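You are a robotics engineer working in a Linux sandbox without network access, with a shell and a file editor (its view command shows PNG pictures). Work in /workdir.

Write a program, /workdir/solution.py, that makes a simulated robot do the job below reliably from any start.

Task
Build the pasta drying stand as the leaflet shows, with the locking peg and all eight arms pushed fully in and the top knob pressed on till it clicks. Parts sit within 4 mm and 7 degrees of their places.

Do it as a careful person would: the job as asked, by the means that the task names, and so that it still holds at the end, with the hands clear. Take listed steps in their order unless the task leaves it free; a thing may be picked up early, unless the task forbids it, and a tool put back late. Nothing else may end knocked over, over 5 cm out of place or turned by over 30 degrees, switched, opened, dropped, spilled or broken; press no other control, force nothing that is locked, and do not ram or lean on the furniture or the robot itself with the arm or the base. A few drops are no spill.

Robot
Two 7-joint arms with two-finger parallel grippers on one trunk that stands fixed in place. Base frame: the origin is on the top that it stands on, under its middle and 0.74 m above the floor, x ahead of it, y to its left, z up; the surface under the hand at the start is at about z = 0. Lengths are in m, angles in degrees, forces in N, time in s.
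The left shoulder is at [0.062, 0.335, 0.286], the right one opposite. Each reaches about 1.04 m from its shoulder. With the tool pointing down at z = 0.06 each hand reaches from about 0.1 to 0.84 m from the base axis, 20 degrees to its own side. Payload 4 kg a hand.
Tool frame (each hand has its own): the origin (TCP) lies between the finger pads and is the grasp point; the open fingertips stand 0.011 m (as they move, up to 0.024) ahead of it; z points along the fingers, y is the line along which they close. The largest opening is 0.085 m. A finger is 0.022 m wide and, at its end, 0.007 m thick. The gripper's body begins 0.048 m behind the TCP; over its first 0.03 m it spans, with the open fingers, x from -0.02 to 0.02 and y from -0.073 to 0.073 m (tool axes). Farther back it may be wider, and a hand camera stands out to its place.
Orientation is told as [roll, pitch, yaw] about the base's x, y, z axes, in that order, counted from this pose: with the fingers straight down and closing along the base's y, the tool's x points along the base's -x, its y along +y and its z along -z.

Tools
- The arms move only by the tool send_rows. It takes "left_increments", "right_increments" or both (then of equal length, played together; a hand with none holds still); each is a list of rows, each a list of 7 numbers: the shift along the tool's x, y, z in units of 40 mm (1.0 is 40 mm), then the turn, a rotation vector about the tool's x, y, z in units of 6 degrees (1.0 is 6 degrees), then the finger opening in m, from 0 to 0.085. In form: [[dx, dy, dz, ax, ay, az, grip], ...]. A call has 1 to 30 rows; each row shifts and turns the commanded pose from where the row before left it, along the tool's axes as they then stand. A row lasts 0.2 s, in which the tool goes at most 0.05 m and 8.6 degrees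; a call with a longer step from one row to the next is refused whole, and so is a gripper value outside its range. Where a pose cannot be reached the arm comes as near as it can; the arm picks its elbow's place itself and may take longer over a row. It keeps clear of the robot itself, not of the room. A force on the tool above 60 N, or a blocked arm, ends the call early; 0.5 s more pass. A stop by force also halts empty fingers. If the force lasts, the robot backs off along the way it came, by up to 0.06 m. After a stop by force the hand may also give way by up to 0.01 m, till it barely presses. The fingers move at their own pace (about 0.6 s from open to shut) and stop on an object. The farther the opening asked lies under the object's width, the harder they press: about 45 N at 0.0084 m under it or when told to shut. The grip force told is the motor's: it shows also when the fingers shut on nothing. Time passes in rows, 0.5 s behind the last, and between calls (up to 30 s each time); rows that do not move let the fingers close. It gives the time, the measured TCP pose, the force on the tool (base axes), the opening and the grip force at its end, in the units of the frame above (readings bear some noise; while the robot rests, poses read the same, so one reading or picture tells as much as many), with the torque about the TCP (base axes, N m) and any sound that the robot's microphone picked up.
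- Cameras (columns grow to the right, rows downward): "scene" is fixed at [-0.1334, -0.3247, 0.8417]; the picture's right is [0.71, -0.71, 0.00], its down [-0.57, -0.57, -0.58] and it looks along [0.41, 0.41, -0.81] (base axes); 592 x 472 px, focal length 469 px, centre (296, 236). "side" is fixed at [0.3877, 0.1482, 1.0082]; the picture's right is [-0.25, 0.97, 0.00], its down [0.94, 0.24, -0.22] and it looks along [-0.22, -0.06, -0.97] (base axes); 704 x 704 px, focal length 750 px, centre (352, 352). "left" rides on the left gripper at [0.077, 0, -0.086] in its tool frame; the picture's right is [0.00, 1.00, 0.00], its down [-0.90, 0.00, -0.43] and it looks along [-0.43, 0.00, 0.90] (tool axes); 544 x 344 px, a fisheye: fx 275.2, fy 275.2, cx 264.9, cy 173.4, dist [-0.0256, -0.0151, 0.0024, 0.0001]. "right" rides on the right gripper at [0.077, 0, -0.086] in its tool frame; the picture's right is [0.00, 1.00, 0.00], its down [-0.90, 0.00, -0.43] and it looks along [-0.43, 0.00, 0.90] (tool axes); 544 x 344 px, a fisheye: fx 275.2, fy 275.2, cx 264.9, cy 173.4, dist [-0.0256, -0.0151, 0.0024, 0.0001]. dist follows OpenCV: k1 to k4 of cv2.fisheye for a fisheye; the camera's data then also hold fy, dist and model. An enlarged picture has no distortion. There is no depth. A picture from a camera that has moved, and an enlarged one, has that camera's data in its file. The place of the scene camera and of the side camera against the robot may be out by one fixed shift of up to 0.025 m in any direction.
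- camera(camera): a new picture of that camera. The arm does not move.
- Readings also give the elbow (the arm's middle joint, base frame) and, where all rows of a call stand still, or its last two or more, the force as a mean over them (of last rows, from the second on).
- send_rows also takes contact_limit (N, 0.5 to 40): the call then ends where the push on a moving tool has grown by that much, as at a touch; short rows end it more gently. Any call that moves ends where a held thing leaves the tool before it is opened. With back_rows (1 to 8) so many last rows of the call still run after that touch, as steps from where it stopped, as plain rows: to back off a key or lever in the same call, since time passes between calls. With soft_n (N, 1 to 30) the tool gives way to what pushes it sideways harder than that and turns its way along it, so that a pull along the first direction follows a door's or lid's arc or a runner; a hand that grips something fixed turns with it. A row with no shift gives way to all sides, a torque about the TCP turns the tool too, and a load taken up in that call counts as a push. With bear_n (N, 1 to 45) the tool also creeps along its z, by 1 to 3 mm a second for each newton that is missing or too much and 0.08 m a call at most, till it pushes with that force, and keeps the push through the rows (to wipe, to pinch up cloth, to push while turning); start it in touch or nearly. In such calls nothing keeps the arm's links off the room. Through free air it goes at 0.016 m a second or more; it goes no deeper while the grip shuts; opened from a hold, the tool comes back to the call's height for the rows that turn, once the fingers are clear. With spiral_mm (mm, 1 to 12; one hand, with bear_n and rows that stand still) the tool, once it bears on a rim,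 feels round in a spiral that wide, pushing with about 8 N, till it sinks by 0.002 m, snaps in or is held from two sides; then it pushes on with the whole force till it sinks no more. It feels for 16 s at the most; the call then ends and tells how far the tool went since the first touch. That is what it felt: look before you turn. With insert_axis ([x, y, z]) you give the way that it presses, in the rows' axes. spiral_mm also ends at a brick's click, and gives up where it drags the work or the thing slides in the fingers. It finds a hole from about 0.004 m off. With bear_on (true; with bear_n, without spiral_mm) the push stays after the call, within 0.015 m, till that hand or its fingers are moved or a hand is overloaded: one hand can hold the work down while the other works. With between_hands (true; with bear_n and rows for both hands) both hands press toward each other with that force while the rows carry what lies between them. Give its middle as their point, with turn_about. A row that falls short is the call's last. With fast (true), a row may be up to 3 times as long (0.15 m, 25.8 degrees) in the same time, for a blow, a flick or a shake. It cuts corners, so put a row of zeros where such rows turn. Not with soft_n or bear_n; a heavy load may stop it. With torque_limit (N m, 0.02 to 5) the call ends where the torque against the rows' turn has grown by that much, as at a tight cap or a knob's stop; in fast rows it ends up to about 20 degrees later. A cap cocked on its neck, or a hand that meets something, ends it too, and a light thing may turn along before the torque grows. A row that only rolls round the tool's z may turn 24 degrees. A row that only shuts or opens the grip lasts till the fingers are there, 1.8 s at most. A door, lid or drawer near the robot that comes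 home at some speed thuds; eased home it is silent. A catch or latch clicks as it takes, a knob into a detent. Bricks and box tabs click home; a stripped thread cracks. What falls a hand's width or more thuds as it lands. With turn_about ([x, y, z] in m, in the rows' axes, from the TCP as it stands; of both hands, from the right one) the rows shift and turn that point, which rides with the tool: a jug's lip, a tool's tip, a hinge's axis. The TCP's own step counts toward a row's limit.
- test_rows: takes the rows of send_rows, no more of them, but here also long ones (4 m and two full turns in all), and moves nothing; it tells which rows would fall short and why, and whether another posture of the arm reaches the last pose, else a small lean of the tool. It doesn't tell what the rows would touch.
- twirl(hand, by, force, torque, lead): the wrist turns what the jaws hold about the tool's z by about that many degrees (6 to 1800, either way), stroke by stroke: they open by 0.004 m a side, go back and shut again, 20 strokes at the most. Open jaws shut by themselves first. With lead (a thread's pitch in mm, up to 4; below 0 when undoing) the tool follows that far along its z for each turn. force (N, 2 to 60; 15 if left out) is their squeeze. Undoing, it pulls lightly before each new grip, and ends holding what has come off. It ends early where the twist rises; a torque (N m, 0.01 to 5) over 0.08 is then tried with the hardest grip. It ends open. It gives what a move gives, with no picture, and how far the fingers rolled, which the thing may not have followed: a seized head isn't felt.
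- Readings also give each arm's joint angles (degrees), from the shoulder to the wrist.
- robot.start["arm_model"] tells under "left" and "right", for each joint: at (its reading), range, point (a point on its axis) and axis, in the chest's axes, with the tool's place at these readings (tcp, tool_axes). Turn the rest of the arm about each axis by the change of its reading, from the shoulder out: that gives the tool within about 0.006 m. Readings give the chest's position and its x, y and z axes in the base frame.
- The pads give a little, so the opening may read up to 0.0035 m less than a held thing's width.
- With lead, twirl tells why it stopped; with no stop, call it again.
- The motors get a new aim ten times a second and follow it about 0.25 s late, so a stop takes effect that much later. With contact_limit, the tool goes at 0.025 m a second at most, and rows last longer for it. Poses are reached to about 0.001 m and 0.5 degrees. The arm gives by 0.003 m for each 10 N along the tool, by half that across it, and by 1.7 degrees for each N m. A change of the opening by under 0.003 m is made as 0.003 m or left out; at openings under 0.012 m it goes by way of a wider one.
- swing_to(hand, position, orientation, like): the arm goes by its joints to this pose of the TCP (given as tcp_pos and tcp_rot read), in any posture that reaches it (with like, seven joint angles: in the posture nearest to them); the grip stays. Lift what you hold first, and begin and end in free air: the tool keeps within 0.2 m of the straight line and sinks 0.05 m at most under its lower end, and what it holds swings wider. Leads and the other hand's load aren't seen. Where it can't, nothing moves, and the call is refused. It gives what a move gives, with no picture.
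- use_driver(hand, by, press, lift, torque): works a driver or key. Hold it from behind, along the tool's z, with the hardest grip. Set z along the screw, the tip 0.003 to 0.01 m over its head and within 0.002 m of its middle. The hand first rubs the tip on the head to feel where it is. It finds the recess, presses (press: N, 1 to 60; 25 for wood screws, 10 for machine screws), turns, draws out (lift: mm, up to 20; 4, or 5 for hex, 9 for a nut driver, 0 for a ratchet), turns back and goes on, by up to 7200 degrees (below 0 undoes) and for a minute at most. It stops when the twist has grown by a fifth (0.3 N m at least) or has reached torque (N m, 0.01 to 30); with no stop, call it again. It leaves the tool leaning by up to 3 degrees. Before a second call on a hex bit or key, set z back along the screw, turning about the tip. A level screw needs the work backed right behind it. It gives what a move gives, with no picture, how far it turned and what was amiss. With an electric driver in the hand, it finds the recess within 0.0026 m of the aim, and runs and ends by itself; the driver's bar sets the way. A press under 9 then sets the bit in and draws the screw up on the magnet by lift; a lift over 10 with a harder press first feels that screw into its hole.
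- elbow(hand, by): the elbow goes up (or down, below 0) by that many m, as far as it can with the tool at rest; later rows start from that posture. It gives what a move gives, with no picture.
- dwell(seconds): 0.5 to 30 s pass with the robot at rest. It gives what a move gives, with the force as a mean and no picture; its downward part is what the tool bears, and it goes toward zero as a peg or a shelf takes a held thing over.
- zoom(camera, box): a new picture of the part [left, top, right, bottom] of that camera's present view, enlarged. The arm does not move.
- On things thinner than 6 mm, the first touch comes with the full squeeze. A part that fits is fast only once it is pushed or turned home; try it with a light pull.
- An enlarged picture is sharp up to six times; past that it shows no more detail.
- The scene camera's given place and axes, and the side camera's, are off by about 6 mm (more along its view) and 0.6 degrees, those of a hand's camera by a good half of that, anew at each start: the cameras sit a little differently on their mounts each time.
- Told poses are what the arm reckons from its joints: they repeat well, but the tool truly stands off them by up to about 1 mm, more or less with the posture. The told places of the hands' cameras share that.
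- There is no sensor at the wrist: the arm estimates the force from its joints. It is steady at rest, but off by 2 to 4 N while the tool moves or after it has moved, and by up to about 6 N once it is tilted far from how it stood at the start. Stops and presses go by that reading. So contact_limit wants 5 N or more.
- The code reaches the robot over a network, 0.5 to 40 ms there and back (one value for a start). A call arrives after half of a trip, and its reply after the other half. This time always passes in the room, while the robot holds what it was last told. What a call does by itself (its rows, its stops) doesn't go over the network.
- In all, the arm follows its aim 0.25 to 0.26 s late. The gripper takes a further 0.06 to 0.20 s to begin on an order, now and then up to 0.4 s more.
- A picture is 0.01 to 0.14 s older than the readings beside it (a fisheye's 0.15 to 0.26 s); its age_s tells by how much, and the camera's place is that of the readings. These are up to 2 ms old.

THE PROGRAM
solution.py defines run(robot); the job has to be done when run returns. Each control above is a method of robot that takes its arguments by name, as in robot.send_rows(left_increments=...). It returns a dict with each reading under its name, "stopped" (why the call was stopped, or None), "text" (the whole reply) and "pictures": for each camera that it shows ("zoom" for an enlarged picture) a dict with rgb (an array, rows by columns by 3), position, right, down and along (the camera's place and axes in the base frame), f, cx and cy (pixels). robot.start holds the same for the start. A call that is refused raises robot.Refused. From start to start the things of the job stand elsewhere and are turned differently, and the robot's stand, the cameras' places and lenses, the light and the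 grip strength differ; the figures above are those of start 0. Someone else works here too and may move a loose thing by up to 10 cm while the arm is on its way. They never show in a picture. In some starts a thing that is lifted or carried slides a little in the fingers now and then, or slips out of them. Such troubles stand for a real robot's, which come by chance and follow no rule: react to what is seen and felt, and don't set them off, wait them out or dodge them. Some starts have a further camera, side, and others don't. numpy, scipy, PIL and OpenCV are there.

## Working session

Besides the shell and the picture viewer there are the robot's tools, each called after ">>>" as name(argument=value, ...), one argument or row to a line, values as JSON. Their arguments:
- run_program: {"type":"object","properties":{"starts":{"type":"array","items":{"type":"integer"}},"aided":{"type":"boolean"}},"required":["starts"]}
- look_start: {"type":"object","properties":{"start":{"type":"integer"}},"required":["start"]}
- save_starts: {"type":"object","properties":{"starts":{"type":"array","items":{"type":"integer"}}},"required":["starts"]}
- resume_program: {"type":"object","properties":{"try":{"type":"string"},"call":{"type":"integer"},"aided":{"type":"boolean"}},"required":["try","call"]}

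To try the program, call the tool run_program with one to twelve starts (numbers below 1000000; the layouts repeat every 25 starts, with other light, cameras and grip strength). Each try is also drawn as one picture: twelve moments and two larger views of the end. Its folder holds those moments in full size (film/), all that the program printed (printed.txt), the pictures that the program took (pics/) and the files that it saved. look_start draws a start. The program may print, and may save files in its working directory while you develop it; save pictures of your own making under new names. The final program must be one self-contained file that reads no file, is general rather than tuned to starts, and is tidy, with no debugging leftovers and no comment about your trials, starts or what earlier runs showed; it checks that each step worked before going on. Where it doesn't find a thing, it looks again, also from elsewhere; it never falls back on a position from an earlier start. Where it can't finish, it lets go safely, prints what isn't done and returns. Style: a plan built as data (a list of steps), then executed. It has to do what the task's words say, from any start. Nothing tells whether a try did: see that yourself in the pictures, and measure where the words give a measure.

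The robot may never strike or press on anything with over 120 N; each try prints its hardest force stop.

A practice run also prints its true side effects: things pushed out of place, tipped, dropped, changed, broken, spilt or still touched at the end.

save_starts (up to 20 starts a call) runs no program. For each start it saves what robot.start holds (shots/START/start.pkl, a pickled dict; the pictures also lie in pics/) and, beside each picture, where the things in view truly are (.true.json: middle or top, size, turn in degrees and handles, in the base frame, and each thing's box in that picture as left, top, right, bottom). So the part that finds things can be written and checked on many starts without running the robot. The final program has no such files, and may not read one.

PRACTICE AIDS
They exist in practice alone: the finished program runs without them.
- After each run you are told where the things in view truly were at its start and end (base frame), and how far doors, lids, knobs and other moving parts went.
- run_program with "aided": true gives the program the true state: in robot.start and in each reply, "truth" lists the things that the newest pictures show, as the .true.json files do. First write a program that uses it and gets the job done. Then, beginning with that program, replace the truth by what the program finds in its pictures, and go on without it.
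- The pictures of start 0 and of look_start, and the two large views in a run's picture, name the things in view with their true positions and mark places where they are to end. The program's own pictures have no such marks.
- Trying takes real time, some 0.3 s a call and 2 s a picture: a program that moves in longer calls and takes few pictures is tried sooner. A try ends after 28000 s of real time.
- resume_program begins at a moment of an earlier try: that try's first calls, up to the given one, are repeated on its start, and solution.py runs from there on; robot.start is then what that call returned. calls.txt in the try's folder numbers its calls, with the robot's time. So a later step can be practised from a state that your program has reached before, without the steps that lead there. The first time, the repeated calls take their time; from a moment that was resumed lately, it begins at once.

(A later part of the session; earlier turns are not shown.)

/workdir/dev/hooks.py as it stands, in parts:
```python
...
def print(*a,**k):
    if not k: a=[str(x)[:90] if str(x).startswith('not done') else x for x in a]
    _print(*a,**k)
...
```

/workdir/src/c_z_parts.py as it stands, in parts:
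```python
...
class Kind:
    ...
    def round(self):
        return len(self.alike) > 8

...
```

```bash
cd /workdir; cat dev/res.py; cat dev/mk.sh; cat /tmp/yaw.py; cat /tmp/judge2.py
```

```text
# usage: res.py RUN STEP [STOP] [extra.py] -> builds solution.py for a resume
import sys,glob,os
f=sorted(glob.glob(f'/workdir/runs/{sys.argv[1]}/state_*_{sys.argv[2]}.pkl'))[0]
t='\nSTATE=%r\n'%open(f,'rb').read()
if len(sys.argv)>3 and sys.argv[3]!='-': t+="_S['stop']=%r\n"%sys.argv[3].replace('_',' ')
if len(sys.argv)>4: t+=open(sys.argv[4]).read()
open('/tmp/extra.py','w').write(t); os.system('sh /workdir/dev/mk.sh /tmp/extra.py'); print(f)
cd /workdir; if [ "$1" = final ]; then cat src/*.py > solution.py; else cat src/*.py dev/hooks.py $1 > solution.py; fi; python3 -c "exec(open('/workdir/solution.py').read().replace(\"open('log.txt','w')\",'None'))"; wc -l solution.py
import pickle,sys,numpy as np,re
def replies(run):
    f=open(f'/workdir/runs/{run}/replies.pkl','rb'); pickle.load(f)
    while True:
        try: yield pickle.load(f)
        except EOFError: return
for run in sys.argv[1:]:
    log=open(f'/workdir/runs/{run}/log.txt').read().split('\n'); ev={}
    for l in log:
        m=re.match(r'\[(\d+) \d+s\] (=====.*|press.*|sunk.*|look_over.*|TROUBLE.*)',l)
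        if m: ev.setdefault(int(m[1]),[]).append(m[2][:60])
    last={}; base=None; print('#####',run)
    for n,(name,kw,r) in enumerate(replies(run),1):
        if isinstance(r,dict) and r.get('truth'):
            T=r['truth']; base=next((t for t in T if t['name']=='marble base'),base); out=[]
            for t in T:
                c=np.array(t['centre'])-base['centre'] if base else None
                if base is None or t['centre'][2]<.15: continue
                if t['name']=='drying arm' and np.hypot(*c[:2])<.086:
                    a=np.degrees(np.arctan2(c[1],c[0]))-base['yaw']; k=int(round(a/45))%8; d=(t['yaw']-base['yaw']+22.5)%45-22.5; key='a%d'%k; v=(d,round(t['centre'][2]*1e3))
                elif t['name']=='square hub' and np.hypot(*c[:2])<.003: key='H%d'%(t['centre'][2]>.2); v=((t['yaw']-base['yaw']+22.5)%45-22.5,t['tilt'])
                else: continue
                if last.get(key)!=v: out.append('%s %+.0f/%s'%(key,*v)); last[key]=v
            if out: print('  ',n,name,out)
        for e in ev.get(n,[]):
            if ' arm' in e and not e.startswith('look_over') or e.startswith('press'): print(n,e)
import numpy as np
D={
22:((.33,.079,-79),(.339,.032,-80),[(.347,-.001,-78),(.409,.097,13),(.314,.158,102),(.251,.063,-168),(.4,.038,-30),(.373,.148,57),(.263,.126,144),(.288,.009,-120)],(102,-123)),
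23:((.297,.173,-95),(.294,.125,-94),[(.292,.092,-94),(.379,.166,-4),(.308,.254,82),(.217,.179,176),(.35,.111,-50),(.361,.225,39),(.248,.237,127),(.237,.119,-138)],(-5,129)),
24:((.324,.095,-106),(.309,.049,-107),[(.303,.016,-105),(.402,.073,-15),(.347,.172,73),(.246,.118,163),(.364,.023,-61),(.396,.134,29),(.288,.167,117),(.253,.056,-151)],(-15,-63)),
53:((.278,.102,-81),(.284,.055,-82),[(.291,.021,-80),(.358,.115,10),(.265,.182,99),(.198,.089,-171),(.346,.056,-34),(.326,.168,54),(.213,.149,145),(.231,.036,-126)],(-81,55))}
for k,(b,p,A,H) in D.items():
    def e(a,r,ref):
        d=(a[2]-ref+22.5)%45-22.5; y=np.radians(a[2]-d); return np.hypot(a[0]-b[0]-r*np.cos(y),a[1]-b[1]-r*np.sin(y))*1e3,d,np.hypot(a[0]-b[0],a[1]-b[1])*1e3
    E=np.array([e(a,.0811,b[2]) for a in A]); F=np.array([e(a,.0811,H[i//4]) for i,a in enumerate(A)])
    print(k,'peg off %.1f mm %.0f deg r %.1f'%e(p,.0473,b[2]),'| from base',E[:,0].round(1),E[:,1],'| from hub',F[:,0].round(1),'r',E[:,2].round(1))
```

```bash
cd /workdir; ls runs/036_start28 | grep -i check | head; cat > /tmp/x_askew.py <<'EOF'
ASKEW=0.0008
EOF
python3 dev/res.py 036_start28 check_lower_arm_1 - /tmp/x_askew.py; grep -n "check the\|===== check" runs/036_start28/log.txt | head -20; sed -n 636,641p runs/036_start28/calls.txt | cut -c1-200; cat dev/hooks.py
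```

```text
state_634_check_locking_peg.pkl
state_638_check_lower_arm_1.pkl
state_645_check_lower_arm_2.pkl
state_652_check_lower_arm_3.pkl
state_656_check_lower_arm_4.pkl
state_661_check_upper_arm_1.pkl
state_667_check_upper_arm_2.pkl
state_671_check_upper_arm_3.pkl
state_675_check_upper_arm_4.pkl
2207 solution.py
/workdir/runs/036_start28/state_638_check_lower_arm_1.pkl
386:[634 1349s] ===== check the locking peg
391:[638 1353s] ===== check the lower arm 1
397:[645 1368s] ===== check the lower arm 2
403:[652 1381s] ===== check the lower arm 3
408:[656 1386s] ===== check the lower arm 4
413:[661 1395s] ===== check the upper arm 1
419:[667 1405s] ===== check the upper arm 2
424:[671 1409s] ===== check the upper arm 3
429:[675 1413s] ===== check the upper arm 4
636 1353.0 s zoom
637 1353.2 s zoom
638 1353.2 s zoom
639 1360.2 s send_rows
640 1363.4 s send_rows
641 1366.5 s swing_to


# ================= development hooks
import pickle,time as _time,traceback
np.set_printoptions(precision=2,suppress=True,linewidth=200)
_KN={'marble base':'marble base','tall post':'tall post','short post':'short post','square hub':'hub','top knob':'top knob','noodle wand':'noodle wand','drying arm':'drying arm','locking peg':'locking peg'}
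_T0=_time.time(); _LOG=open('log.txt','w'); _S=dict(n=0,truth=[],t=0,cell=None,m=0)
def log(*a): print('[%d %.0fs]'%(_S['n'],_S['t']),*a,file=_LOG,flush=True)
class _Robot:
    def __init__(s,r): s._r=r; s.start=r.start; s.Refused=r.Refused; s._rec=open('replies.pkl','wb'); pickle.dump(s._slim(r.start),s._rec)
    def _slim(s,d):
        d=dict(d); d['pictures']={k:dict(p,rgb=cv2.imencode('.png',p['rgb'])[1]) for k,p in (d.get('pictures') or {}).items()}; return d
    def __getattr__(s,name):
        def call(**kw):
            _S['n']+=1
            if _time.time()-_T0>_S.get('limit',3000): log('TIME LIMIT'); print('DEV TIME LIMIT'); raise SystemExit
            try: r=getattr(s._r,name)(**kw)
            except s.Refused as e: log('REFUSED',name,e); pickle.dump((name,kw,str(e)),s._rec); raise
            pickle.dump((name,kw,s._slim(r)),s._rec); s._rec.flush()
            _S['t']=r.get('time_s',_S['t'])
            if r.get('truth'): _S['truth']=r['truth']
            nk={k:r[k] for k in set(r)-_S.setdefault('keys',set(r)|{'stopped','truth'}) if 'allow a turn' not in k and 'mean force' not in k and not k.startswith('stopped')}
            if name=='send_rows' and nk: log('NEW KEYS',nk)
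            extra=[x for x in r['text'].split('\n') if x.strip() and not x.startswith(('left_','right_','chest','time_s','left joints','right joints'))] if name not in('zoom','camera') else []
            h='left' if 'left_increments' in kw or kw.get('hand')=='left' else 'right'
            if extra or name=='swing_to' or 'contact_limit' in kw or 'bear_n' in kw: log('   ',name,h,{k:v for k,v in kw.items() if k in('contact_limit','bear_n')},r.get(h+'_tcp_pos'),'F',r.get(h+'_wrist_force'),'op',r.get(h+'_opening'),' '.join(extra)[:260])
            return r
        return call
_measure=measure
def measure(views,shape,pose,prior,cover=Boxes()):
    out=_measure(views,shape,pose,prior,cover); d=to_twist(inverse(pose)@out[0]); c=carry(out[0],shape.middle)
    name=next((k.name for k in globals().values() if isinstance(k,Kind) and k.shape is shape),'group%d'%len(shape.solids))
    tr=[t for t in _S['truth'] if _KN.get(t['name'])==name]; e=''
    if tr: t=min(tr,key=lambda t:np.linalg.norm(c-t['centre'])); e='err %s tilt %s'%(((c-t['centre'])*1e3).round(1),t['tilt'])
    log('  measure',name,len(views),'sup %.2f'%out[2],'d',(d[:3]*1e3).round(1),np.degrees(d[3:]).round(1),'sd',(np.sqrt(np.diag(out[1])[:3])*1e3).round(1),e)
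    return out
def _trace(cls,name,show=lambda s,a,r:''):
    f=getattr(cls,name,None)
    if f is None: return
    def g(s,*a,**k):
        t=_time.process_time(); _S['cell']=s
        r=f(s,*a,**k)
        log(name,show(s,a,r),'cpu %.1f'%(_time.process_time()-t)); return r
    setattr(cls,name,g)
_trace(Scout,'calibrate',lambda s,a,r:(a[0],(lambda m:(m[:3]*1e3,np.degrees(m[3:])))(to_twist(inverse(s.arms[HANDS.index(a[0])].lens.pose)@s.arms[HANDS.index(a[0])].mount)),s.stand['base'].pose[:3,3]*1e3,round(heading(s.stand['base'].pose),1)))
_trace(Scout,'find',lambda s,a,r:(a[0][-1][0].name,r,s.things[-1].middle*1e3 if r else '',round(heading(s.things[-1].pose)) if r else ''))
_trace(Scout,'find_leaflet',lambda s,a,r:(s.leaflet.pose[:2,3]*1e3,round(heading(s.leaflet.pose),1)))
_T=Trouble.__init__
def _tinit(s,*a): Exception.__init__(s,*a); log('TROUBLE',*a)
Trouble.__init__=_tinit
Slip.__init__=_tinit
_print=print
def print(*a,**k):
    if not k: a=[str(x)[:90] if str(x).startswith('not done') else x for x in a]
    _print(*a,**k)
_trace(Scout,'find_cross_hole',lambda s,a,r:(r,round(heading(a[1].pose))))
_trace(Builder,'plan',lambda s,a,r:(a[0].name,(r[0].middle*1e3).round(),r[1].grasp and (r[1].grasp.arm.name,'grip',(a[0].kind.grips+a[0].kind.spares).index(r[1].grasp.grip),'tilt %.0f'%tilt(r[1].tool),'cost %.1f'%r[1].cost),None if r[2] is None else r[2][:3,3]))
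_trace(Builder,'rake',lambda s,a,r:a[0].middle*1e3)
for _n in('set_down','relocate','press','find_stand'): _trace(Builder,_n,lambda s,a,r:(getattr(a[0],'name','') if a else '',r if isinstance(r,(bool,np.bool_)) else ''))
def _true_out(s,step,thing):
    c=thing.middle; tr=[t for t in _S['truth'] if _KN.get(t['name'])==thing.kind.name]; host=s.stand[step.host]; th=[t for t in _S['truth'] if _KN.get(t['name'])==host.kind.name]
    if not tr or not th: return '?'
    t=min(tr,key=lambda t:np.linalg.norm(c-t['centre'])); h=min(th,key=lambda t:np.linalg.norm(host.middle-t['centre'])); seat=s.seat(step)
    return '%.1f'%((np.array(t['centre'])-h['centre']-(carry(seat,thing.kind.shape.middle)-host.middle))@seat[:3,2]*1e3)
_trace(Builder,'sunk',lambda s,a,r:('%.1f of %.1f'%(r*1e3,a[0].depth),'true out',_true_out(s,a[0],s.held.thing)))
_trace(Builder,'look_over',lambda s,a,r:(a[0].name,s.offset(a[0],s.stand[a[0].name])*1e3,'true out',_true_out(s,a[0],s.stand[a[0].name]),'yaw %.1f'%heading(inverse(s.stand['base'].pose)@s.stand[a[0].host if a[0].level else a[0].name].pose)))
_KINDS=[k for k in list(globals().values()) if isinstance(k,Kind)]
def _save(b,name):
    st=dict(b.robot.start); st['pictures']={k:dict(p,rgb=p['rgb'].shape) for k,p in st['pictures'].items() if k in HANDS}; st.pop('truth',0); st.pop('text',0)
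    d=dict(start=st,n=_S['n'],task=name,mounts=[a.mount for a in b.arms],openings=[a.opening for a in b.arms],readings={k:v for k,v in b.readings.items() if k not in('pictures','truth')},
      things=[(t.kind.name,t.pose,t.lost,t.meant and t.meant.name,t.step and t.step.name) for t in b.things])
    pickle.dump(d,open('state_%03d_%s.pkl'%(_S['n'],name.replace(' the ',' ').replace(' ','_')),'wb'))
def _load(robot,d):
    st=d['start']; st['pictures']={k:dict(p,rgb=np.zeros(p['rgb'],np.uint8)) for k,p in st['pictures'].items()}; robot.start=st
    b=Builder(robot); b.readings.update(d['readings']); b.unexplored=Boxes(); _S['n']=d['n']
    for a,m,o in zip(b.arms,d['mounts'],d['openings']): a.mount,a.opening=m,o
    b.things=[Thing(next(k for k in _KINDS if k.name==n),p,l,STEPS.get(m),STEPS.get(s)) for n,p,l,m,s in d['things']]
    b.stand={'base':b.things[0],**{n:t for n in STEPS for t in b.things if t.step is STEPS[n]}}
    b.leaflet=next(t for t in b.things if t.kind is LEAFLET); b.furnish()
    return b
_carry_out=carry_out
def carry_out(b,task,*a):
    _S['cell']=b
    if task.startswith(('fit','check','keep the top')): _save(b,task)
    log('=====',task)
    if task.replace(' the ',' ')==_S.get('stop'): raise SystemExit
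    return _carry_out(b,task,*a)
_run=run
def run(robot):
    t=_time.time(); r=_Robot(robot)
    if 'STATE' in globals():
        d=pickle.loads(STATE); b=_load(r,d); globals()['Builder']=lambda robot:b
        del PLAN[:[p[0] for p in PLAN].index(_S.get('from',d.get('task')))]; _S.get('patch',lambda b:0)(b)
    try: _run(r)
    except SystemExit: pass
    except BaseException: log(traceback.format_exc()); print(traceback.format_exc()[-300:])
    print('calls',_S['n'],'real %.0f cpu %.0f'%(_time.time()-t,_time.process_time()))
# deliberate drops, to test the recovery
_follow=Arm.follow
def _dropping(arm,poses,**o):
    c=_S['cell']; D=_S.get('drops',{}); task=_S.get('task','')
    if c is None or not c.holds(arm) or task not in D or o: _S['mv']=0; return _follow(arm,poses,**o)
    _S['mv']=_S.get('mv',0)+1; k,f=D[task]
    if _S['mv']<k: return _follow(arm,poses,**o)
    del D[task]; i=int(f*(len(poses)-1))+1; _follow(arm,poses[:i]); log('DROP',task,(k,f),c.held.thing.kind.name,(carry(arm.pose@c.held.hold,c.held.thing.kind.shape.middle)*1e3).round())
    arm.opening=min(.085,c.held.grip.width*MM+.006); _follow(arm,(straight(arm.pose,poses[min(i+1,len(poses)-1)],.02)*1+[None]*0)[:3]); _follow(arm,[arm.pose]*2); arm.opening=0.0; _follow(arm,[arm.pose]*4)
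    log('  TRUTH',[(t['centre'],t['yaw'],t['tilt'],t['foot_top_z']) for t in _S['truth'] if _KN.get(t['name'])==c.held.thing.kind.name and not any(np.linalg.norm(o.middle-t['centre'])<.005 for o in c.things if o is not c.held.thing)])
Arm.follow=_dropping
_carry_out2=carry_out
def carry_out(b,task,*a):
    _S['task']=task
    if 'pdrop' in _S and 'drops' not in _S:
        g=np.random.default_rng(int(abs(b.things[0].pose[0,3])*1e6)) if b.things else None
        if g: _S['drops']={p[0]:(int(g.choice([1,2,2,2,3])),round(float(g.random()),2)) for p in PLAN if p[0].startswith('fit') and g.random()<_S['pdrop'](p[0])}; log('DROPS',_S['drops'])
    ok=_carry_out2(b,task,*a)
    if not ok and task.startswith('fit') and 'drops' in _S and any(w in task for w in(' arm','wand','knob','peg')) and not b.held:
        log('SKIPPED',task); print('DEV SKIP',task); b.things=[t for t in b.things if not t.lost]; PLAN[:]=[p for p in PLAN if p[0]!=task.replace('fit','check') or p[0]==task]; return True
    return ok
_trace(Scout,'whereabouts',lambda s,a,r:[(carry(p,a[0].kind.shape.middle)*1e3).round().tolist() for p in distinct(r,a[0].kind.shape)[:5]])
```

>>> resume_program(
  try="036_start28",
  call=638,
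  aided=true,
)

```text
start 28: the program ran to its end; ended at 1583 s after 102 calls; force stops 0; side effects: none; picture: runs/041_start28/film.png
truly, at the start (base frame, m): marble base middle [0.278, 0.102, 0.034], turned -81.0 degrees; tall post middle [0.424, 0.235, 0.087], turned -112.0 degrees; locking peg middle [0.216, -0.373, 0.021], turned -175.0 degrees; square hub middle [0.104, 0.165, 0.014], turned -86.0 degrees; drying arm middle [0.192, -0.118, 0.021], turned -175.0 degrees; drying arm middle [0.195, -0.15, 0.021], turned -175.0 degrees; drying arm middle [0.198, -0.182, 0.021], turned -175.0 degrees; drying arm middle [0.2, -0.214, 0.021], turned -175.0 degrees; square hub middle [0.191, 0.249, 0.014], turned -112.0 degrees; drying arm middle [0.203, -0.246, 0.021], turned -175.0 degrees; drying arm middle [0.206, -0.277, 0.021], turned -175.0 degrees; drying arm middle [0.208, -0.309, 0.021], turned -175.0 degrees; drying arm middle [0.211, -0.341, 0.021], turned -175.0 degrees; short post middle [0.248, 0.353, 0.043], turned -124.0 degrees; noodle wand middle [0.349, 0.36, 0.062], turned -84.0 degrees; top knob middle [0.292, 0.255, 0.014], turned -62.0 degrees
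truly, at the end (base frame, m): marble base middle [0.278, 0.102, 0.034], turned -81.0 degrees; tall post middle [0.278, 0.102, 0.111], turned -81.0 degrees; locking peg middle [0.284, 0.054, 0.05], turned -84.0 degrees; square hub middle [0.279, 0.102, 0.237], turned 145.0 degrees; drying arm middle [0.291, 0.021, 0.16], turned -81.0 degrees; drying arm middle [0.358, 0.115, 0.16], turned 10.0 degrees; drying arm middle [0.264, 0.182, 0.161], turned 100.0 degrees; drying arm middle [0.198, 0.089, 0.16], turned -171.0 degrees; square hub middle [0.278, 0.102, 0.163], turned 9.0 degrees; drying arm middle [0.346, 0.056, 0.233], turned -34.0 degrees; drying arm middle [0.325, 0.168, 0.234], turned 55.0 degrees; drying arm middle [0.212, 0.148, 0.234], turned 145.0 degrees; drying arm middle [0.231, 0.036, 0.234], turned -126.0 degrees; short post middle [0.278, 0.102, 0.22], turned 100.0 degrees; noodle wand middle [0.23, 0.147, 0.08], turned -97.0 degrees; top knob middle [0.278, 0.102, 0.265], turned 112.0 degrees
the stand is built
calls 740 real 215 cpu 12
```

```bash
cd /workdir; cp /tmp/final_v2.py solution.py; cut -c1-220 runs/041_start28/log.txt | head -150; python3 /tmp/yaw.py 041_start28
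```

```text
[638 0s] ===== check the lower arm 1
[641 1367s]     swing_to right {} [0.3016, -0.0332, 0.3594] F [1.9, -2.0, 0.5] op 0.0785 
[643 1369s]   measure group26 1 sup 0.67 d [0.4 0.8 0.9] [-0.2 -0.  -0.9] sd [0.7 0.7 0.4] 
[644 1369s]   measure hub 1 sup 0.68 d [-0.3 -0.   0.2] [-0.1 -0.3  0. ] sd [0.5 0.4 0.5] err [1.8 0.4 1.2] tilt 0
[645 1369s]   measure drying arm 1 sup 0.76 d [ 0.  -0.1 -0.3] [ 0.   0.2 -0. ] sd [0.5 0.4 0.4] err [0.9 1.6 2. ] tilt 3
[645 1369s] look_over ('lower arm 1', array([-0.35, -0.13, -0.32]), 'true out', '0.9', 'yaw 0.3') cpu 0.8
[645 1369s] ===== check the lower arm 2
[648 1378s]     swing_to left {} [0.4183, 0.124, 0.3596] F [0.7, -0.6, 0.2] op 0.0403 
[650 1380s]   measure group26 1 sup 0.69 d [ 1.  -2.2  0.9] [-0.3 -0.3  0.9] sd [0.6 0.7 0.4] 
[651 1380s]   measure hub 1 sup 0.73 d [ 0.1 -0.4 -0.1] [-0.1  0.  -0.3] sd [0.4 0.5 0.5] err [-0.8 -0.2  0.8] tilt 0
[652 1380s]   measure drying arm 1 sup 0.84 d [-0.2 -0.5 -0.1] [-1.3  0.3  0. ] sd [0.5 0.4 0.4] err [-1.1  0.1  1.7] tilt 4
[652 1380s] look_over ('lower arm 2', array([-0.53, -0.48, -0.11]), 'true out', '0.1', 'yaw 0.0') cpu 0.6
[656 1392s]     send_rows left {'contact_limit': 8.0} [0.3866, 0.1206, 0.1738] F [-0.4, -0.1, -0.9] op 0.0284 
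[661 1402s]   measure group26 1 sup 0.71 d [-0.2  1.3  0.7] [ 0.1 -0.2 -0. ] sd [0.6 0.7 0.4] 
[662 1402s]   measure hub 1 sup 0.65 d [0.1 0.  0.1] [ 0.5 -0.2 -0.1] sd [0.4 0.4 0.4] err [-0.6 -0.5  0.8] tilt 0
[663 1402s]   measure drying arm 1 sup 0.85 d [-0.3 -0.4 -0.4] [-1.4  1.4 -0. ] sd [0.5 0.4 0.5] err [-1.3 -0.2  2. ] tilt 4
[663 1402s] look_over ('lower arm 2', array([-0.64, -0.45, -0.35]), 'true out', '0.1', 'yaw -0.1') cpu 0.5
[666 1412s]     send_rows left {'contact_limit': 8.0} [0.389, 0.1194, 0.1767] F [-0.1, -0.1, 1.1] op 0.0284 
[671 1422s]   measure group26 1 sup 0.71 d [-0.  -0.3  0.6] [ 0.1 -0.2  0.1] sd [0.6 0.7 0.4] 
[672 1422s]   measure hub 1 sup 0.66 d [ 0.1 -0.1  0.1] [ 0.6 -0.2 -0. ] sd [0.4 0.4 0.4] err [-0.8 -0.6  0.6] tilt 0
[673 1422s]   measure drying arm 1 sup 0.85 d [-0.2 -0.4 -0.4] [-0.8  1.  -0. ] sd [0.5 0.4 0.5] err [-1.3  0.1  1.3] tilt 3
[673 1422s] look_over ('lower arm 2', array([-0.61, -0.38, -0.36]), 'true out', '-0.1', 'yaw -0.1') cpu 0.4
[673 1422s] ===== check the lower arm 3
[676 1433s]   measure group26 1 sup 0.65 d [1.9 0.8 0.5] [ 0.1 -0.4  0.1] sd [0.6 0.6 0.4] 
[677 1433s]   measure hub 1 sup 0.70 d [-0.5 -0.2  0. ] [ 0.3  0.  -0.2] sd [0.4 0.4 0.4] err [-0.1 -1.5  0.6] tilt 0
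[678 1433s]   measure drying arm 1 sup 0.85 d [ 0.  -0.2 -0.3] [-0.8 -0.9  0. ] sd [0.5 0.4 0.5] err [ 0.1 -1.9  0.9] tilt 14
[678 1433s] look_over ('lower arm 3', array([-0.32, -0.23, -0.32]), 'true out', '0.1', 'yaw -0.3') cpu 0.6
[678 1433s] ===== check the lower arm 4
[681 1446s]   measure group26 1 sup 0.65 d [0.2 0.9 0.4] [ 0.1 -0.5 -0.2] sd [0.7 0.6 0.5] 
[682 1446s]   measure hub 1 sup 0.69 d [-0.5 -0.5  0.1] [ 0.3 -0.2 -0.3] sd [0.4 0.4 0.4] err [ 0.3 -0.7  0.5] tilt 0
[683 1446s]   measure drying arm 1 sup 0.85 d [-0.1  0.6 -0.3] [ 3. -0. -0.] sd [0.5 0.4 0.5] err [ 1.2 -0.1  0.8] tilt 4
[683 1446s] look_over ('lower arm 4', array([-0.47,  0.61, -0.28]), 'true out', '0.5', 'yaw -0.6') cpu 0.8
[686 1455s]     swing_to left {} [0.2503, 0.5201, 0.3602] F [0.4, 1.0, -0.7] op 0.0284 
[691 1472s]     send_rows right {'contact_limit': 8.0} [0.1682, 0.0845, 0.1738] F [1.7, -1.1, -0.3] op 0.0277 
[699 1496s]   measure group26 1 sup 0.68 d [-0.8 -0.2 -0. ] [ 0.1 -0.3 -0.3] sd [0.7 0.6 0.4] 
[700 1496s]   measure hub 1 sup 0.70 d [0.4 0.  0.1] [ 0.3 -0.   1. ] sd [0.4 0.4 0.4] err [ 0.1 -0.8  0.1] tilt 0
[701 1496s]   measure drying arm 1 sup 0.84 d [ 0.   0.3 -0.3] [ 1.7 -0.6 -0. ] sd [0.5 0.4 0.5] err [0.2 0.6 1. ] tilt 5
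[701 1496s] look_over ('lower arm 4', array([-0.34,  0.28, -0.32]), 'true out', '-0.0', 'yaw 0.4') cpu 0.9
[703 1504s]     swing_to left {} [0.2501, 0.5202, 0.3604] F [0.9, -0.2, -1.3] op 0.0284 
[708 1521s]     send_rows right {'contact_limit': 8.0} [0.1682, 0.0834, 0.1722] F [1.2, -1.0, 1.3] op 0.0277 
[715 1543s]   measure group26 1 sup 0.63 d [-1.5 -0.3  0.8] [-0.  -0.   0.2] sd [0.6 0.7 0.4] 
[716 1543s]   measure hub 1 sup 0.69 d [ 0.6  0.3 -0.1] [-0.   0.2 -0.4] sd [0.4 0.4 0.4] err [ 0.5 -0.7  0.7] tilt 0
[717 1543s]   measure drying arm 1 sup 0.84 d [-0.  -0.1 -0.5] [ 0.1 -0.2  0. ] sd [0.5 0.4 0.5] err [ 1.  -0.7  1.7] tilt 5
[717 1543s] look_over ('lower arm 4', array([-0.37, -0.08, -0.47]), 'true out', '-0.1', 'yaw 0.0') cpu 0.9
[717 1543s] ===== check the upper arm 1
[719 1552s]     swing_to left {} [0.3697, 0.0388, 0.36] F [1.6, 1.8, 1.0] op 0.0284 
[721 1554s]   measure group26 1 sup 0.69 d [ 0.8 -2.2  0.2] [-0.2 -0.3 -0. ] sd [0.6 0.7 0.6] 
[722 1554s]   measure hub 1 sup 0.76 d [-0.   0.1  0.3] [-0.  -0.1  0.1] sd [0.4 0.4 0.4] err [-0.8 -0.   0.5] tilt 0
[723 1554s]   measure drying arm 1 sup 0.85 d [-0.1 -0.2 -0.1] [-0.8  0.5  0. ] sd [0.5 0.4 0.5] err [-1.   0.3  1.9] tilt 3
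[723 1554s] look_over ('upper arm 1', array([-0.48, -0.22, -0.11]), 'true out', '0.2', 'yaw 45.7') cpu 0.5
[723 1554s] ===== check the upper arm 2
[725 1558s]   measure group26 1 sup 0.65 d [1.1 1.1 0. ] [ 0.1 -0.4  0.2] sd [0.7 0.6 0.6] 
[726 1558s]   measure hub 1 sup 0.77 d [-0.1  0.1  0.3] [0.1 0.  0. ] sd [0.4 0.4 0.4] err [-0.6 -0.7  0.4] tilt 0
[727 1558s]   measure drying arm 1 sup 0.83 d [ 0.  -0.1 -0.4] [ 0.1 -0.8  0. ] sd [0.5 0.4 0.5] err [-0.4 -0.5  1.7] tilt 7
[727 1558s] look_over ('upper arm 2', array([-0.35, -0.12, -0.41]), 'true out', '-0.6', 'yaw 45.7') cpu 0.5
[727 1558s] ===== check the upper arm 3
[730 1568s]   measure group26 1 sup 0.70 d [-1.5  1.6 -0. ] [ 0.2  0.  -0.2] sd [0.6 0.7 0.6] 
[731 1568s]   measure hub 1 sup 0.80 d [-0.2 -0.1  0.4] [ 0.1 -0.   0. ] sd [0.4 0.4 0.4] err [ 0.4 -0.7  0.3] tilt 0
[732 1568s]   measure drying arm 1 sup 0.83 d [-0.1 -0.2 -0.4] [-0.3  0.2 -0. ] sd [0.5 0.4 0.5] err [ 1.2 -0.6  0.6] tilt 30
[732 1568s] look_over ('upper arm 3', array([-0.46, -0.22, -0.4 ]), 'true out', '0.2', 'yaw 45.7') cpu 0.6
[732 1568s] ===== check the upper arm 4
[734 1573s]   measure group26 1 sup 0.72 d [-1.5 -1.2  0.2] [-0.1  0.2 -0. ] sd [0.7 0.6 0.6] 
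[735 1573s]   measure hub 1 sup 0.76 d [-0.   0.2  0.2] [0.2 0.1 0.1] sd [0.4 0.4 0.4] err [0.4 0.3 0.4] tilt 0
[736 1573s]   measure drying arm 1 sup 0.83 d [ 0.1 -0.2 -0.8] [ 0.4 -1.5  0. ] sd [0.5 0.4 0.5] err [2.  0.8 2.5] tilt 7
[736 1573s] look_over ('upper arm 4', array([-0.31, -0.21, -0.84]), 'true out', '0.5', 'yaw 45.9') cpu 0.4
[736 1573s] ===== take the hands away
##### 041_start28
   1 send_rows ['H1 +1/0', 'a0 +0/160', 'a2 +2/159', 'a4 +1/161', 'a6 -3/160', 'H0 +0/0', 'a1 +2/233', 'a3 +1/234', 'a5 +1/234', 'a7 +0/234']
   29 send_rows ['a2 +1/160']
   54 send_rows ['a6 -1/160']
   71 send_rows ['a6 +0/160']
```

View /workdir/runs/041_start28/film.png

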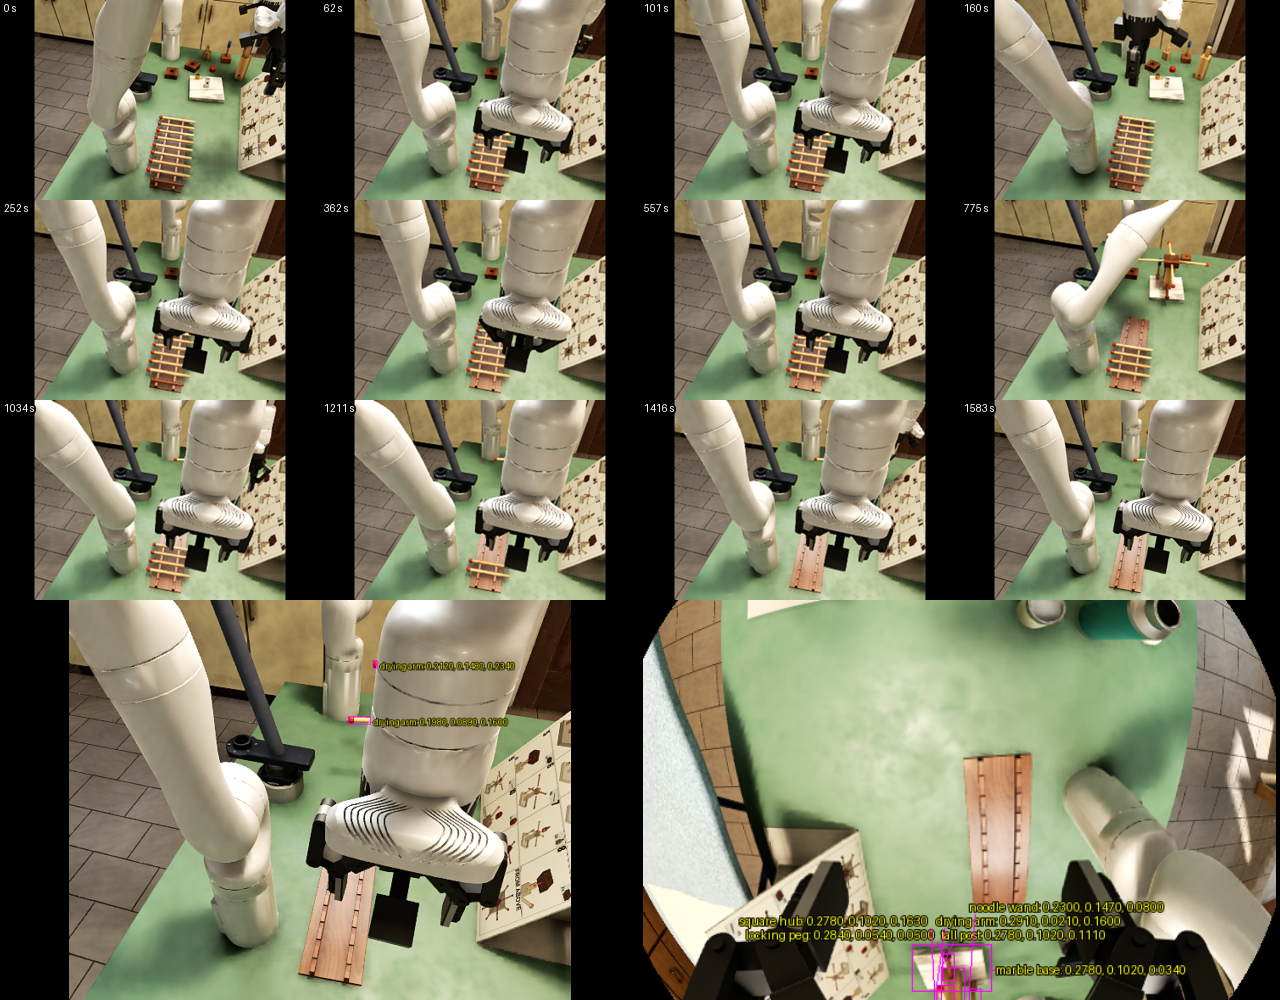

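```bash
cd /workdir; sh dev/mk.sh final; awk 'length>120' solution.py; grep -n "pickle\|open(\|truth\|_S\[" solution.py | grep -v "self.open\|def open" | head; cp solution.py /tmp/final_v3.py; rm -rf /tmp/src_v3; cp -r src /tmp/src_v3
```

```text
2085 solution.py
```

>>> run_program(
  starts=[47,48,66,110],
)

```text
start 47: the program ran to its end; ended at 1210 s after 614 calls; force stops 0; side effects: none; picture: runs/042_start47/film.png
truly, at the start (base frame, m): marble base middle [0.33, 0.079, 0.034], turned -79.0 degrees; tall post middle [0.485, 0.184, 0.087], turned -99.0 degrees; locking peg middle [0.192, -0.396, 0.021], turned 149.0 degrees; square hub middle [0.161, 0.222, 0.014], turned -64.0 degrees; drying arm middle [0.321, -0.174, 0.021], turned 149.0 degrees; drying arm middle [0.304, -0.202, 0.021], turned 149.0 degrees; drying arm middle [0.288, -0.229, 0.021], turned 149.0 degrees; drying arm middle [0.272, -0.257, 0.021], turned 149.0 degrees; square hub middle [0.222, 0.364, 0.014], turned -70.0 degrees; drying arm middle [0.255, -0.284, 0.021], turned 149.0 degrees; drying arm middle [0.239, -0.312, 0.021], turned 149.0 degrees; drying arm middle [0.223, -0.339, 0.021], turned 149.0 degrees; drying arm middle [0.206, -0.367, 0.021], turned 149.0 degrees; short post middle [0.381, 0.206, 0.043], turned -71.0 degrees; noodle wand middle [0.402, 0.288, 0.062], turned -109.0 degrees; top knob middle [0.322, 0.232, 0.014], turned -94.0 degrees
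truly, at the end (base frame, m): marble base middle [0.33, 0.079, 0.034], turned -79.0 degrees; tall post middle [0.33, 0.079, 0.111], turned -79.0 degrees; locking peg middle [0.339, 0.033, 0.05], turned -79.0 degrees; square hub middle [0.33, 0.08, 0.237], turned 146.0 degrees; drying arm middle [0.348, 0.0, 0.161], turned -77.0 degrees; drying arm middle [0.41, 0.096, 0.161], turned 12.0 degrees; drying arm middle [0.314, 0.159, 0.16], turned 101.0 degrees; drying arm middle [0.251, 0.063, 0.16], turned -169.0 degrees; square hub middle [0.33, 0.079, 0.163], turned 101.0 degrees; drying arm middle [0.398, 0.035, 0.234], turned -33.0 degrees; drying arm middle [0.376, 0.147, 0.235], turned 56.0 degrees; drying arm middle [0.263, 0.126, 0.233], turned 146.0 degrees; drying arm middle [0.285, 0.012, 0.235], turned -124.0 degrees; short post middle [0.33, 0.079, 0.22], turned 102.0 degrees; noodle wand middle [0.28, 0.123, 0.08], turned 128.0 degrees; top knob middle [0.33, 0.079, 0.265], turned 98.0 degrees
fit the upper hub: the hub is not where it was
the stand is built

start 48: the program ran to its end; ended at 1241 s after 646 calls; force stops 0; side effects: none; picture: runs/042_start48/film.png
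truly, at the start (base frame, m): marble base middle [0.297, 0.173, 0.034], turned -95.0 degrees; tall post middle [0.432, 0.353, 0.087], turned -128.0 degrees; locking peg middle [0.165, -0.269, 0.021], turned 172.0 degrees; square hub middle [0.231, 0.329, 0.014], turned -67.0 degrees; drying arm middle [0.198, -0.015, 0.021], turned 172.0 degrees; drying arm middle [0.194, -0.047, 0.021], turned 172.0 degrees; drying arm middle [0.19, -0.079, 0.021], turned 172.0 degrees; drying arm middle [0.185, -0.11, 0.021], turned 172.0 degrees; square hub middle [0.253, 0.428, 0.014], turned -86.0 degrees; drying arm middle [0.181, -0.142, 0.021], turned 172.0 degrees; drying arm middle [0.176, -0.174, 0.021], turned 172.0 degrees; drying arm middle [0.172, -0.205, 0.021], turned 172.0 degrees; drying arm middle [0.167, -0.237, 0.021], turned 172.0 degrees; short post middle [0.348, 0.408, 0.043], turned -90.0 degrees; noodle wand middle [0.338, 0.479, 0.062], turned -78.0 degrees; top knob middle [0.346, 0.319, 0.014], turned -73.0 degrees
truly, at the end (base frame, m): marble base middle [0.297, 0.173, 0.034], turned -95.0 degrees; tall post middle [0.297, 0.173, 0.111], turned -95.0 degrees; locking peg middle [0.293, 0.125, 0.05], turned -94.0 degrees; square hub middle [0.298, 0.173, 0.163], turned -4.0 degrees; drying arm middle [0.293, 0.092, 0.16], turned -93.0 degrees; drying arm middle [0.379, 0.166, 0.161], turned -4.0 degrees; drying arm middle [0.305, 0.254, 0.16], turned 85.0 degrees; drying arm middle [0.217, 0.178, 0.16], turned 176.0 degrees; square hub middle [0.298, 0.173, 0.237], turned -51.0 degrees; drying arm middle [0.35, 0.111, 0.234], turned -50.0 degrees; drying arm middle [0.362, 0.225, 0.233], turned 38.0 degrees; drying arm middle [0.246, 0.237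, 0.235], turned 129.0 degrees; drying arm middle [0.235, 0.121, 0.233], turned -140.0 degrees; short post middle [0.298, 0.173, 0.22], turned -95.0 degrees; noodle wand middle [0.262, 0.229, 0.08], turned -64.0 degrees; top knob middle [0.298, 0.173, 0.265], turned -89.0 degrees
fit the upper hub: the hub slipped out of the fingers
the stand is built

start 66: the program ran to its end; ended at 1209 s after 649 calls; force stops 0; side effects: none; picture: runs/042_start66/film.png
truly, at the start (base frame, m): marble base middle [0.398, 0.164, 0.034], turned -121.0 degrees; tall post middle [0.57, 0.216, 0.087], turned -138.0 degrees; locking peg middle [0.048, -0.155, 0.021], turned 133.0 degrees; square hub middle [0.377, 0.356, 0.014], turned -100.0 degrees; drying arm middle [0.232, 0.023, 0.021], turned 133.0 degrees; drying arm middle [0.209, 0.001, 0.021], turned 133.0 degrees; drying arm middle [0.186, -0.021, 0.021], turned 133.0 degrees; drying arm middle [0.163, -0.043, 0.021], turned 133.0 degrees; square hub middle [0.438, 0.477, 0.014], turned -160.0 degrees; drying arm middle [0.139, -0.065, 0.021], turned 133.0 degrees; drying arm middle [0.116, -0.087, 0.021], turned 133.0 degrees; drying arm middle [0.093, -0.109, 0.021], turned 133.0 degrees; drying arm middle [0.07, -0.131, 0.021], turned 133.0 degrees; short post middle [0.532, 0.389, 0.043], turned -128.0 degrees; noodle wand middle [0.61, 0.295, 0.062], turned -147.0 degrees; top knob middle [0.514, 0.269, 0.014], turned -106.0 degrees
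truly, at the end (base frame, m): marble base middle [0.398, 0.164, 0.034], turned -121.0 degrees; tall post middle [0.398, 0.164, 0.111], turned -121.0 degrees; locking peg middle [0.373, 0.124, 0.05], turned -122.0 degrees; square hub middle [0.398, 0.164, 0.163], turned -31.0 degrees; drying arm middle [0.478, 0.184, 0.233], turned 15.0 degrees; drying arm middle [0.418, 0.085, 0.234], turned -76.0 degrees; drying arm middle [0.328, 0.205, 0.16], turned 150.0 degrees; drying arm middle [0.44, 0.233, 0.16], turned 59.0 degrees; square hub middle [0.399, 0.164, 0.237], turned -165.0 degrees; drying arm middle [0.467, 0.121, 0.16], turned -31.0 degrees; drying arm middle [0.356, 0.094, 0.159], turned -122.0 degrees; drying arm middle [0.379, 0.242, 0.234], turned 104.0 degrees; drying arm middle [0.32, 0.143, 0.235], turned -165.0 degrees; short post middle [0.398, 0.164, 0.22], turned 149.0 degrees; noodle wand middle [0.39, 0.229, 0.08], turned 105.0 degrees; top knob middle [0.398, 0.164, 0.265], turned 91.0 degrees
fit the upper arm 4: the drying arm slipped out of the fingers
the stand is built

start 110: the program ran to its end; ended at 1109 s after 594 calls; force stops 0; side effects: none; picture: runs/042_start110/film.png
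truly, at the start (base frame, m): marble base middle [0.323, 0.104, 0.034], turned -83.0 degrees; tall post middle [0.526, 0.112, 0.087], turned -106.0 degrees; locking peg middle [0.244, -0.371, 0.021], turned -166.0 degrees; square hub middle [0.143, 0.146, 0.014], turned -75.0 degrees; drying arm middle [0.18, -0.123, 0.021], turned -166.0 degrees; drying arm middle [0.188, -0.154, 0.021], turned -166.0 degrees; drying arm middle [0.195, -0.185, 0.021], turned -166.0 degrees; drying arm middle [0.203, -0.216, 0.021], turned -166.0 degrees; square hub middle [0.238, 0.362, 0.014], turned -99.0 degrees; drying arm middle [0.211, -0.247, 0.021], turned -166.0 degrees; drying arm middle [0.219, -0.279, 0.021], turned -166.0 degrees; drying arm middle [0.226, -0.31, 0.021], turned -166.0 degrees; drying arm middle [0.234, -0.341, 0.021], turned -166.0 degrees; short post middle [0.364, 0.35, 0.043], turned -59.0 degrees; noodle wand middle [0.473, 0.211, 0.062], turned -93.0 degrees; top knob middle [0.344, 0.252, 0.014], turned -77.0 degrees
truly, at the end (base frame, m): marble base middle [0.323, 0.104, 0.034], turned -83.0 degrees; tall post middle [0.324, 0.104, 0.111], turned -83.0 degrees; locking peg middle [0.328, 0.057, 0.05], turned -85.0 degrees; square hub middle [0.324, 0.104, 0.163], turned 7.0 degrees; drying arm middle [0.334, 0.023, 0.16], turned -83.0 degrees; drying arm middle [0.405, 0.114, 0.16], turned 7.0 degrees; drying arm middle [0.315, 0.185, 0.161], turned 97.0 degrees; drying arm middle [0.243, 0.096, 0.161], turned -174.0 degrees; square hub middle [0.324, 0.105, 0.237], turned -127.0 degrees; drying arm middle [0.388, 0.056, 0.234], turned -37.0 degrees; drying arm middle [0.372, 0.17, 0.235], turned 53.0 degrees; drying arm middle [0.259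, 0.154, 0.234], turned 142.0 degrees; drying arm middle [0.274, 0.04, 0.235], turned -127.0 degrees; short post middle [0.324, 0.104, 0.22], turned 7.0 degrees; noodle wand middle [0.277, 0.151, 0.08], turned -83.0 degrees; top knob middle [0.324, 0.104, 0.265], turned 81.0 degrees
the stand is built
```

```bash
cat > /tmp/judge3.py <<'EOF'
import numpy as np
D={
47:((.33,.079,-79),(.339,.033,-79),[(.348,0,-77,161),(.41,.096,12,161),(.314,.159,101,160),(.251,.063,-169,160),(.398,.035,-33,234),(.376,.147,56,235),(.263,.126,146,233),(.285,.012,-124,235)]),
48:((.297,.173,-95),(.293,.125,-94),[(.293,.092,-93,160),(.379,.166,-4,161),(.305,.254,85,160),(.217,.178,176,160),(.35,.111,-50,234),(.362,.225,38,233),(.246,.237,129,235),(.235,.121,-140,233)]),
66:((.398,.164,-121),(.373,.124,-122),[(.328,.205,150,160),(.44,.233,59,160),(.467,.121,-31,160),(.356,.094,-122,159),(.478,.184,15,233),(.418,.085,-76,234),(.379,.242,104,234),(.32,.143,-165,235)]),
110:((.323,.104,-83),(.328,.057,-85),[(.334,.023,-83,160),(.405,.114,7,160),(.315,.185,97,161),(.243,.096,-174,161),(.388,.056,-37,234),(.372,.17,53,235),(.259,.154,142,234),(.274,.04,-127,235)])}
for k,(b,p,A) in D.items():
    def e(a,r,ref):
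        d=(a[2]-ref+22.5)%45-22.5; y=np.radians(a[2]-d); return np.hypot(a[0]-b[0]-r*np.cos(y),a[1]-b[1]-r*np.sin(y))*1e3,d,np.hypot(a[0]-b[0],a[1]-b[1])*1e3
    E=np.array([e(a,.0811,b[2]) for a in A]); z=np.array([a[3]-(163 if a[3]<200 else 237) for a in A])
    print(k,'peg off %.1f mm %.0f deg r %.1f'%e(p,.0473,b[2]),'| xy',E[:,0].round(1),'deg',E[:,1],'z',z,'3d',np.hypot(E[:,0],z).round(1),'r',E[:,2].round(1))
EOF
python3 /tmp/judge3.py; cd /workdir; grep -n "DROOP\|def seat" -n src/*.py | head -20; sed -n 1,80p src/i_plan.py
```

```text
47 peg off 0.4 mm 0 deg r 46.9 | xy [2.6 1.6 0.7 0.8 1.6 1.  1.7 0.4] deg [2. 1. 0. 0. 1. 0. 0. 0.] z [-2 -2 -3 -3 -3 -2 -4 -2] 3d [3.3 2.5 3.1 3.1 3.4 2.2 4.3 2. ] r [81.  81.8 81.6 80.6 81.  82.1 81.8 80.7]
48 peg off 0.9 mm 1 deg r 48.2 | xy [3.1 1.2 1.  2.2 0.9 2.9 2.2 0.2] deg [ 2.  1.  0.  1.  0. -2. -1.  0.] z [-3 -2 -3 -3 -3 -4 -2 -4] 3d [4.3 2.3 3.1 3.7 3.1 4.9 3.  4. ] r [81.1 82.3 81.4 80.2 81.6 83.2 81.8 80.9]
66 peg off 0.8 mm -1 deg r 47.2 | xy [0.9 0.6 1.3 0.5 1.4 0.5 0.9 1.5] deg [ 1.  0.  0. -1.  1.  0.  0.  1.] z [-3 -3 -3 -4 -4 -3 -3 -2] 3d [3.1 3.1 3.3 4.  4.2 3.  3.1 2.5] r [81.1 80.8 81.3 81.6 82.5 81.5 80.3 80.8]
110 peg off 0.8 mm -2 deg r 47.3 | xy [1.2 1.5 1.9 1.9 2.2 2.3 0.1 0.9] deg [ 0.  0.  0. -1.  1.  1.  0.  1.] z [-3 -3 -2 -2 -3 -2 -3 -2] 3d [3.2 3.4 2.8 2.8 3.7 3.  3.  2.2] r [81.7 82.6 81.4 80.4 80.8 82.2 81.2 80.6]
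src/i_plan.py:63:    def seat(self, step):
src/j_build.py:134:ENTRY, HOME, OVERSHOOT, PLAY, DROOP, TWIST = 0.007, 0.0015, 0.002, 0.007, 2.2, 12
src/j_build.py:286:        return self.seat(step) @ up(step.depth / 2) @ turn("y", DROOP * step.level) @ up(-step.depth / 2)


# ---------------------------------------------------------------- choosing how to take a part

LIFT, HOVER, LET_GO, ABOVE, STROKES = 0.035, 0.014, 0.0025, 0.31, (0.07, 0.04)
BLOCKED, REGRASP = 100.0, 3.0


def nearest_alike(kind, pose, like):
    """Of the poses in which a part looks the same as at `pose`, the one turned most nearly as `like` is."""
    pose = max((pose @ turned for turned in kind.alike), key=lambda pose: np.sum(pose[:3, :3] * like[:3, :3]))
    return pose @ turn("z", heading(inverse(pose) @ like)) if kind.round else pose


@functools.lru_cache(maxsize=None)
def ways_to_hold(kind, spares):
    """Each grip and hold in which the part is clear of the open hand, with what speaks against it."""
    ranked = [(0.2 * rank, grip) for rank, grip in enumerate(kind.grips)] + [(2, grip) for grip in kind.spares * spares]
    return [(rank + cost, grip, hold) for rank, grip in ranked for hold, cost in grip.holds()
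            if kind.shape.boxes.at(hold).gap(jaws(grip.opening) + WRIST) > 0.002]


def openness(spot, boxes):
    """How far it is from the vertical through a spot on the table to the nearest of the boxes."""
    return Boxes.spanning((-1, 1, -1, 1, 0, 300)).at(shift(*spot[:2])).gap(boxes, 0.2)


def detour(arm, pose, hand, obstacles):
    """What speaks against a pose for the sake of the way from there to above the stand."""
    wanted = min(0.005, arm.room(pose, hand, obstacles) - 0.0005)
    for rank, path in enumerate(climbs(pose, ABOVE, 0.03)):
        if all(arm.room(stop, hand, obstacles) > wanted for stop in path):
            return 0.4 * min(rank, 1)
    return BLOCKED


@dataclass(eq=False)
class Place:
    """A part's pose, the boxes that stand round it, and the shift by which the part leaves it."""

    kind: Kind
    pose: np.ndarray
    around: Boxes
    way_out: np.ndarray = field(default_factory=lambda: shift(z=LIFT))


@dataclass(order=True)
class Choice:
    """A grasp with the tool's pose at a place, and all that speaks against it."""

    cost: float
    grasp: Grasp = field(default=None, compare=False)
    tool: np.ndarray = field(default=None, compare=False)


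class Planner(Scout):
    """Weighs the arms, parts and grips against each other."""

    def __init__(self, robot):
        super().__init__(robot)
        self.tried = []

    def seat(self, step):
        """Where the step's part is to be: on its host as that stands, or as it will stand."""
        host = self.stand[step.host].pose if step.host in self.stand else self.seat(STEPS[step.host])
        return host @ step.seat

    def by_then(self, step, *without):
        """The boxes that will stand on the table when the step's turn has come."""
        earlier = itertools.takewhile(lambda other: other is not step, STEPS.values())
        earlier = [other for other in earlier if other.name not in self.stand]
        gone = [thing for thing in self.things if not thing.step and any(thing.kind is other.kind for other in earlier)]
        return sum((other.kind.shape.boxes.at(self.seat(other)) for other in earlier), self.boxes(*gone, *without))

    def place_of(self, step, *without):
        seat = self.seat(step)
        return Place(step.kind, seat, self.by_then(step, *without), frame(seat[:3, 2] * (step.depth * MM + HOVER)))

    def working_at(self, place, grasp, bound=BLOCKED):
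        """The best tool pose for a grasp on a part at a place, with its cost, if that lies under the bound."""
```

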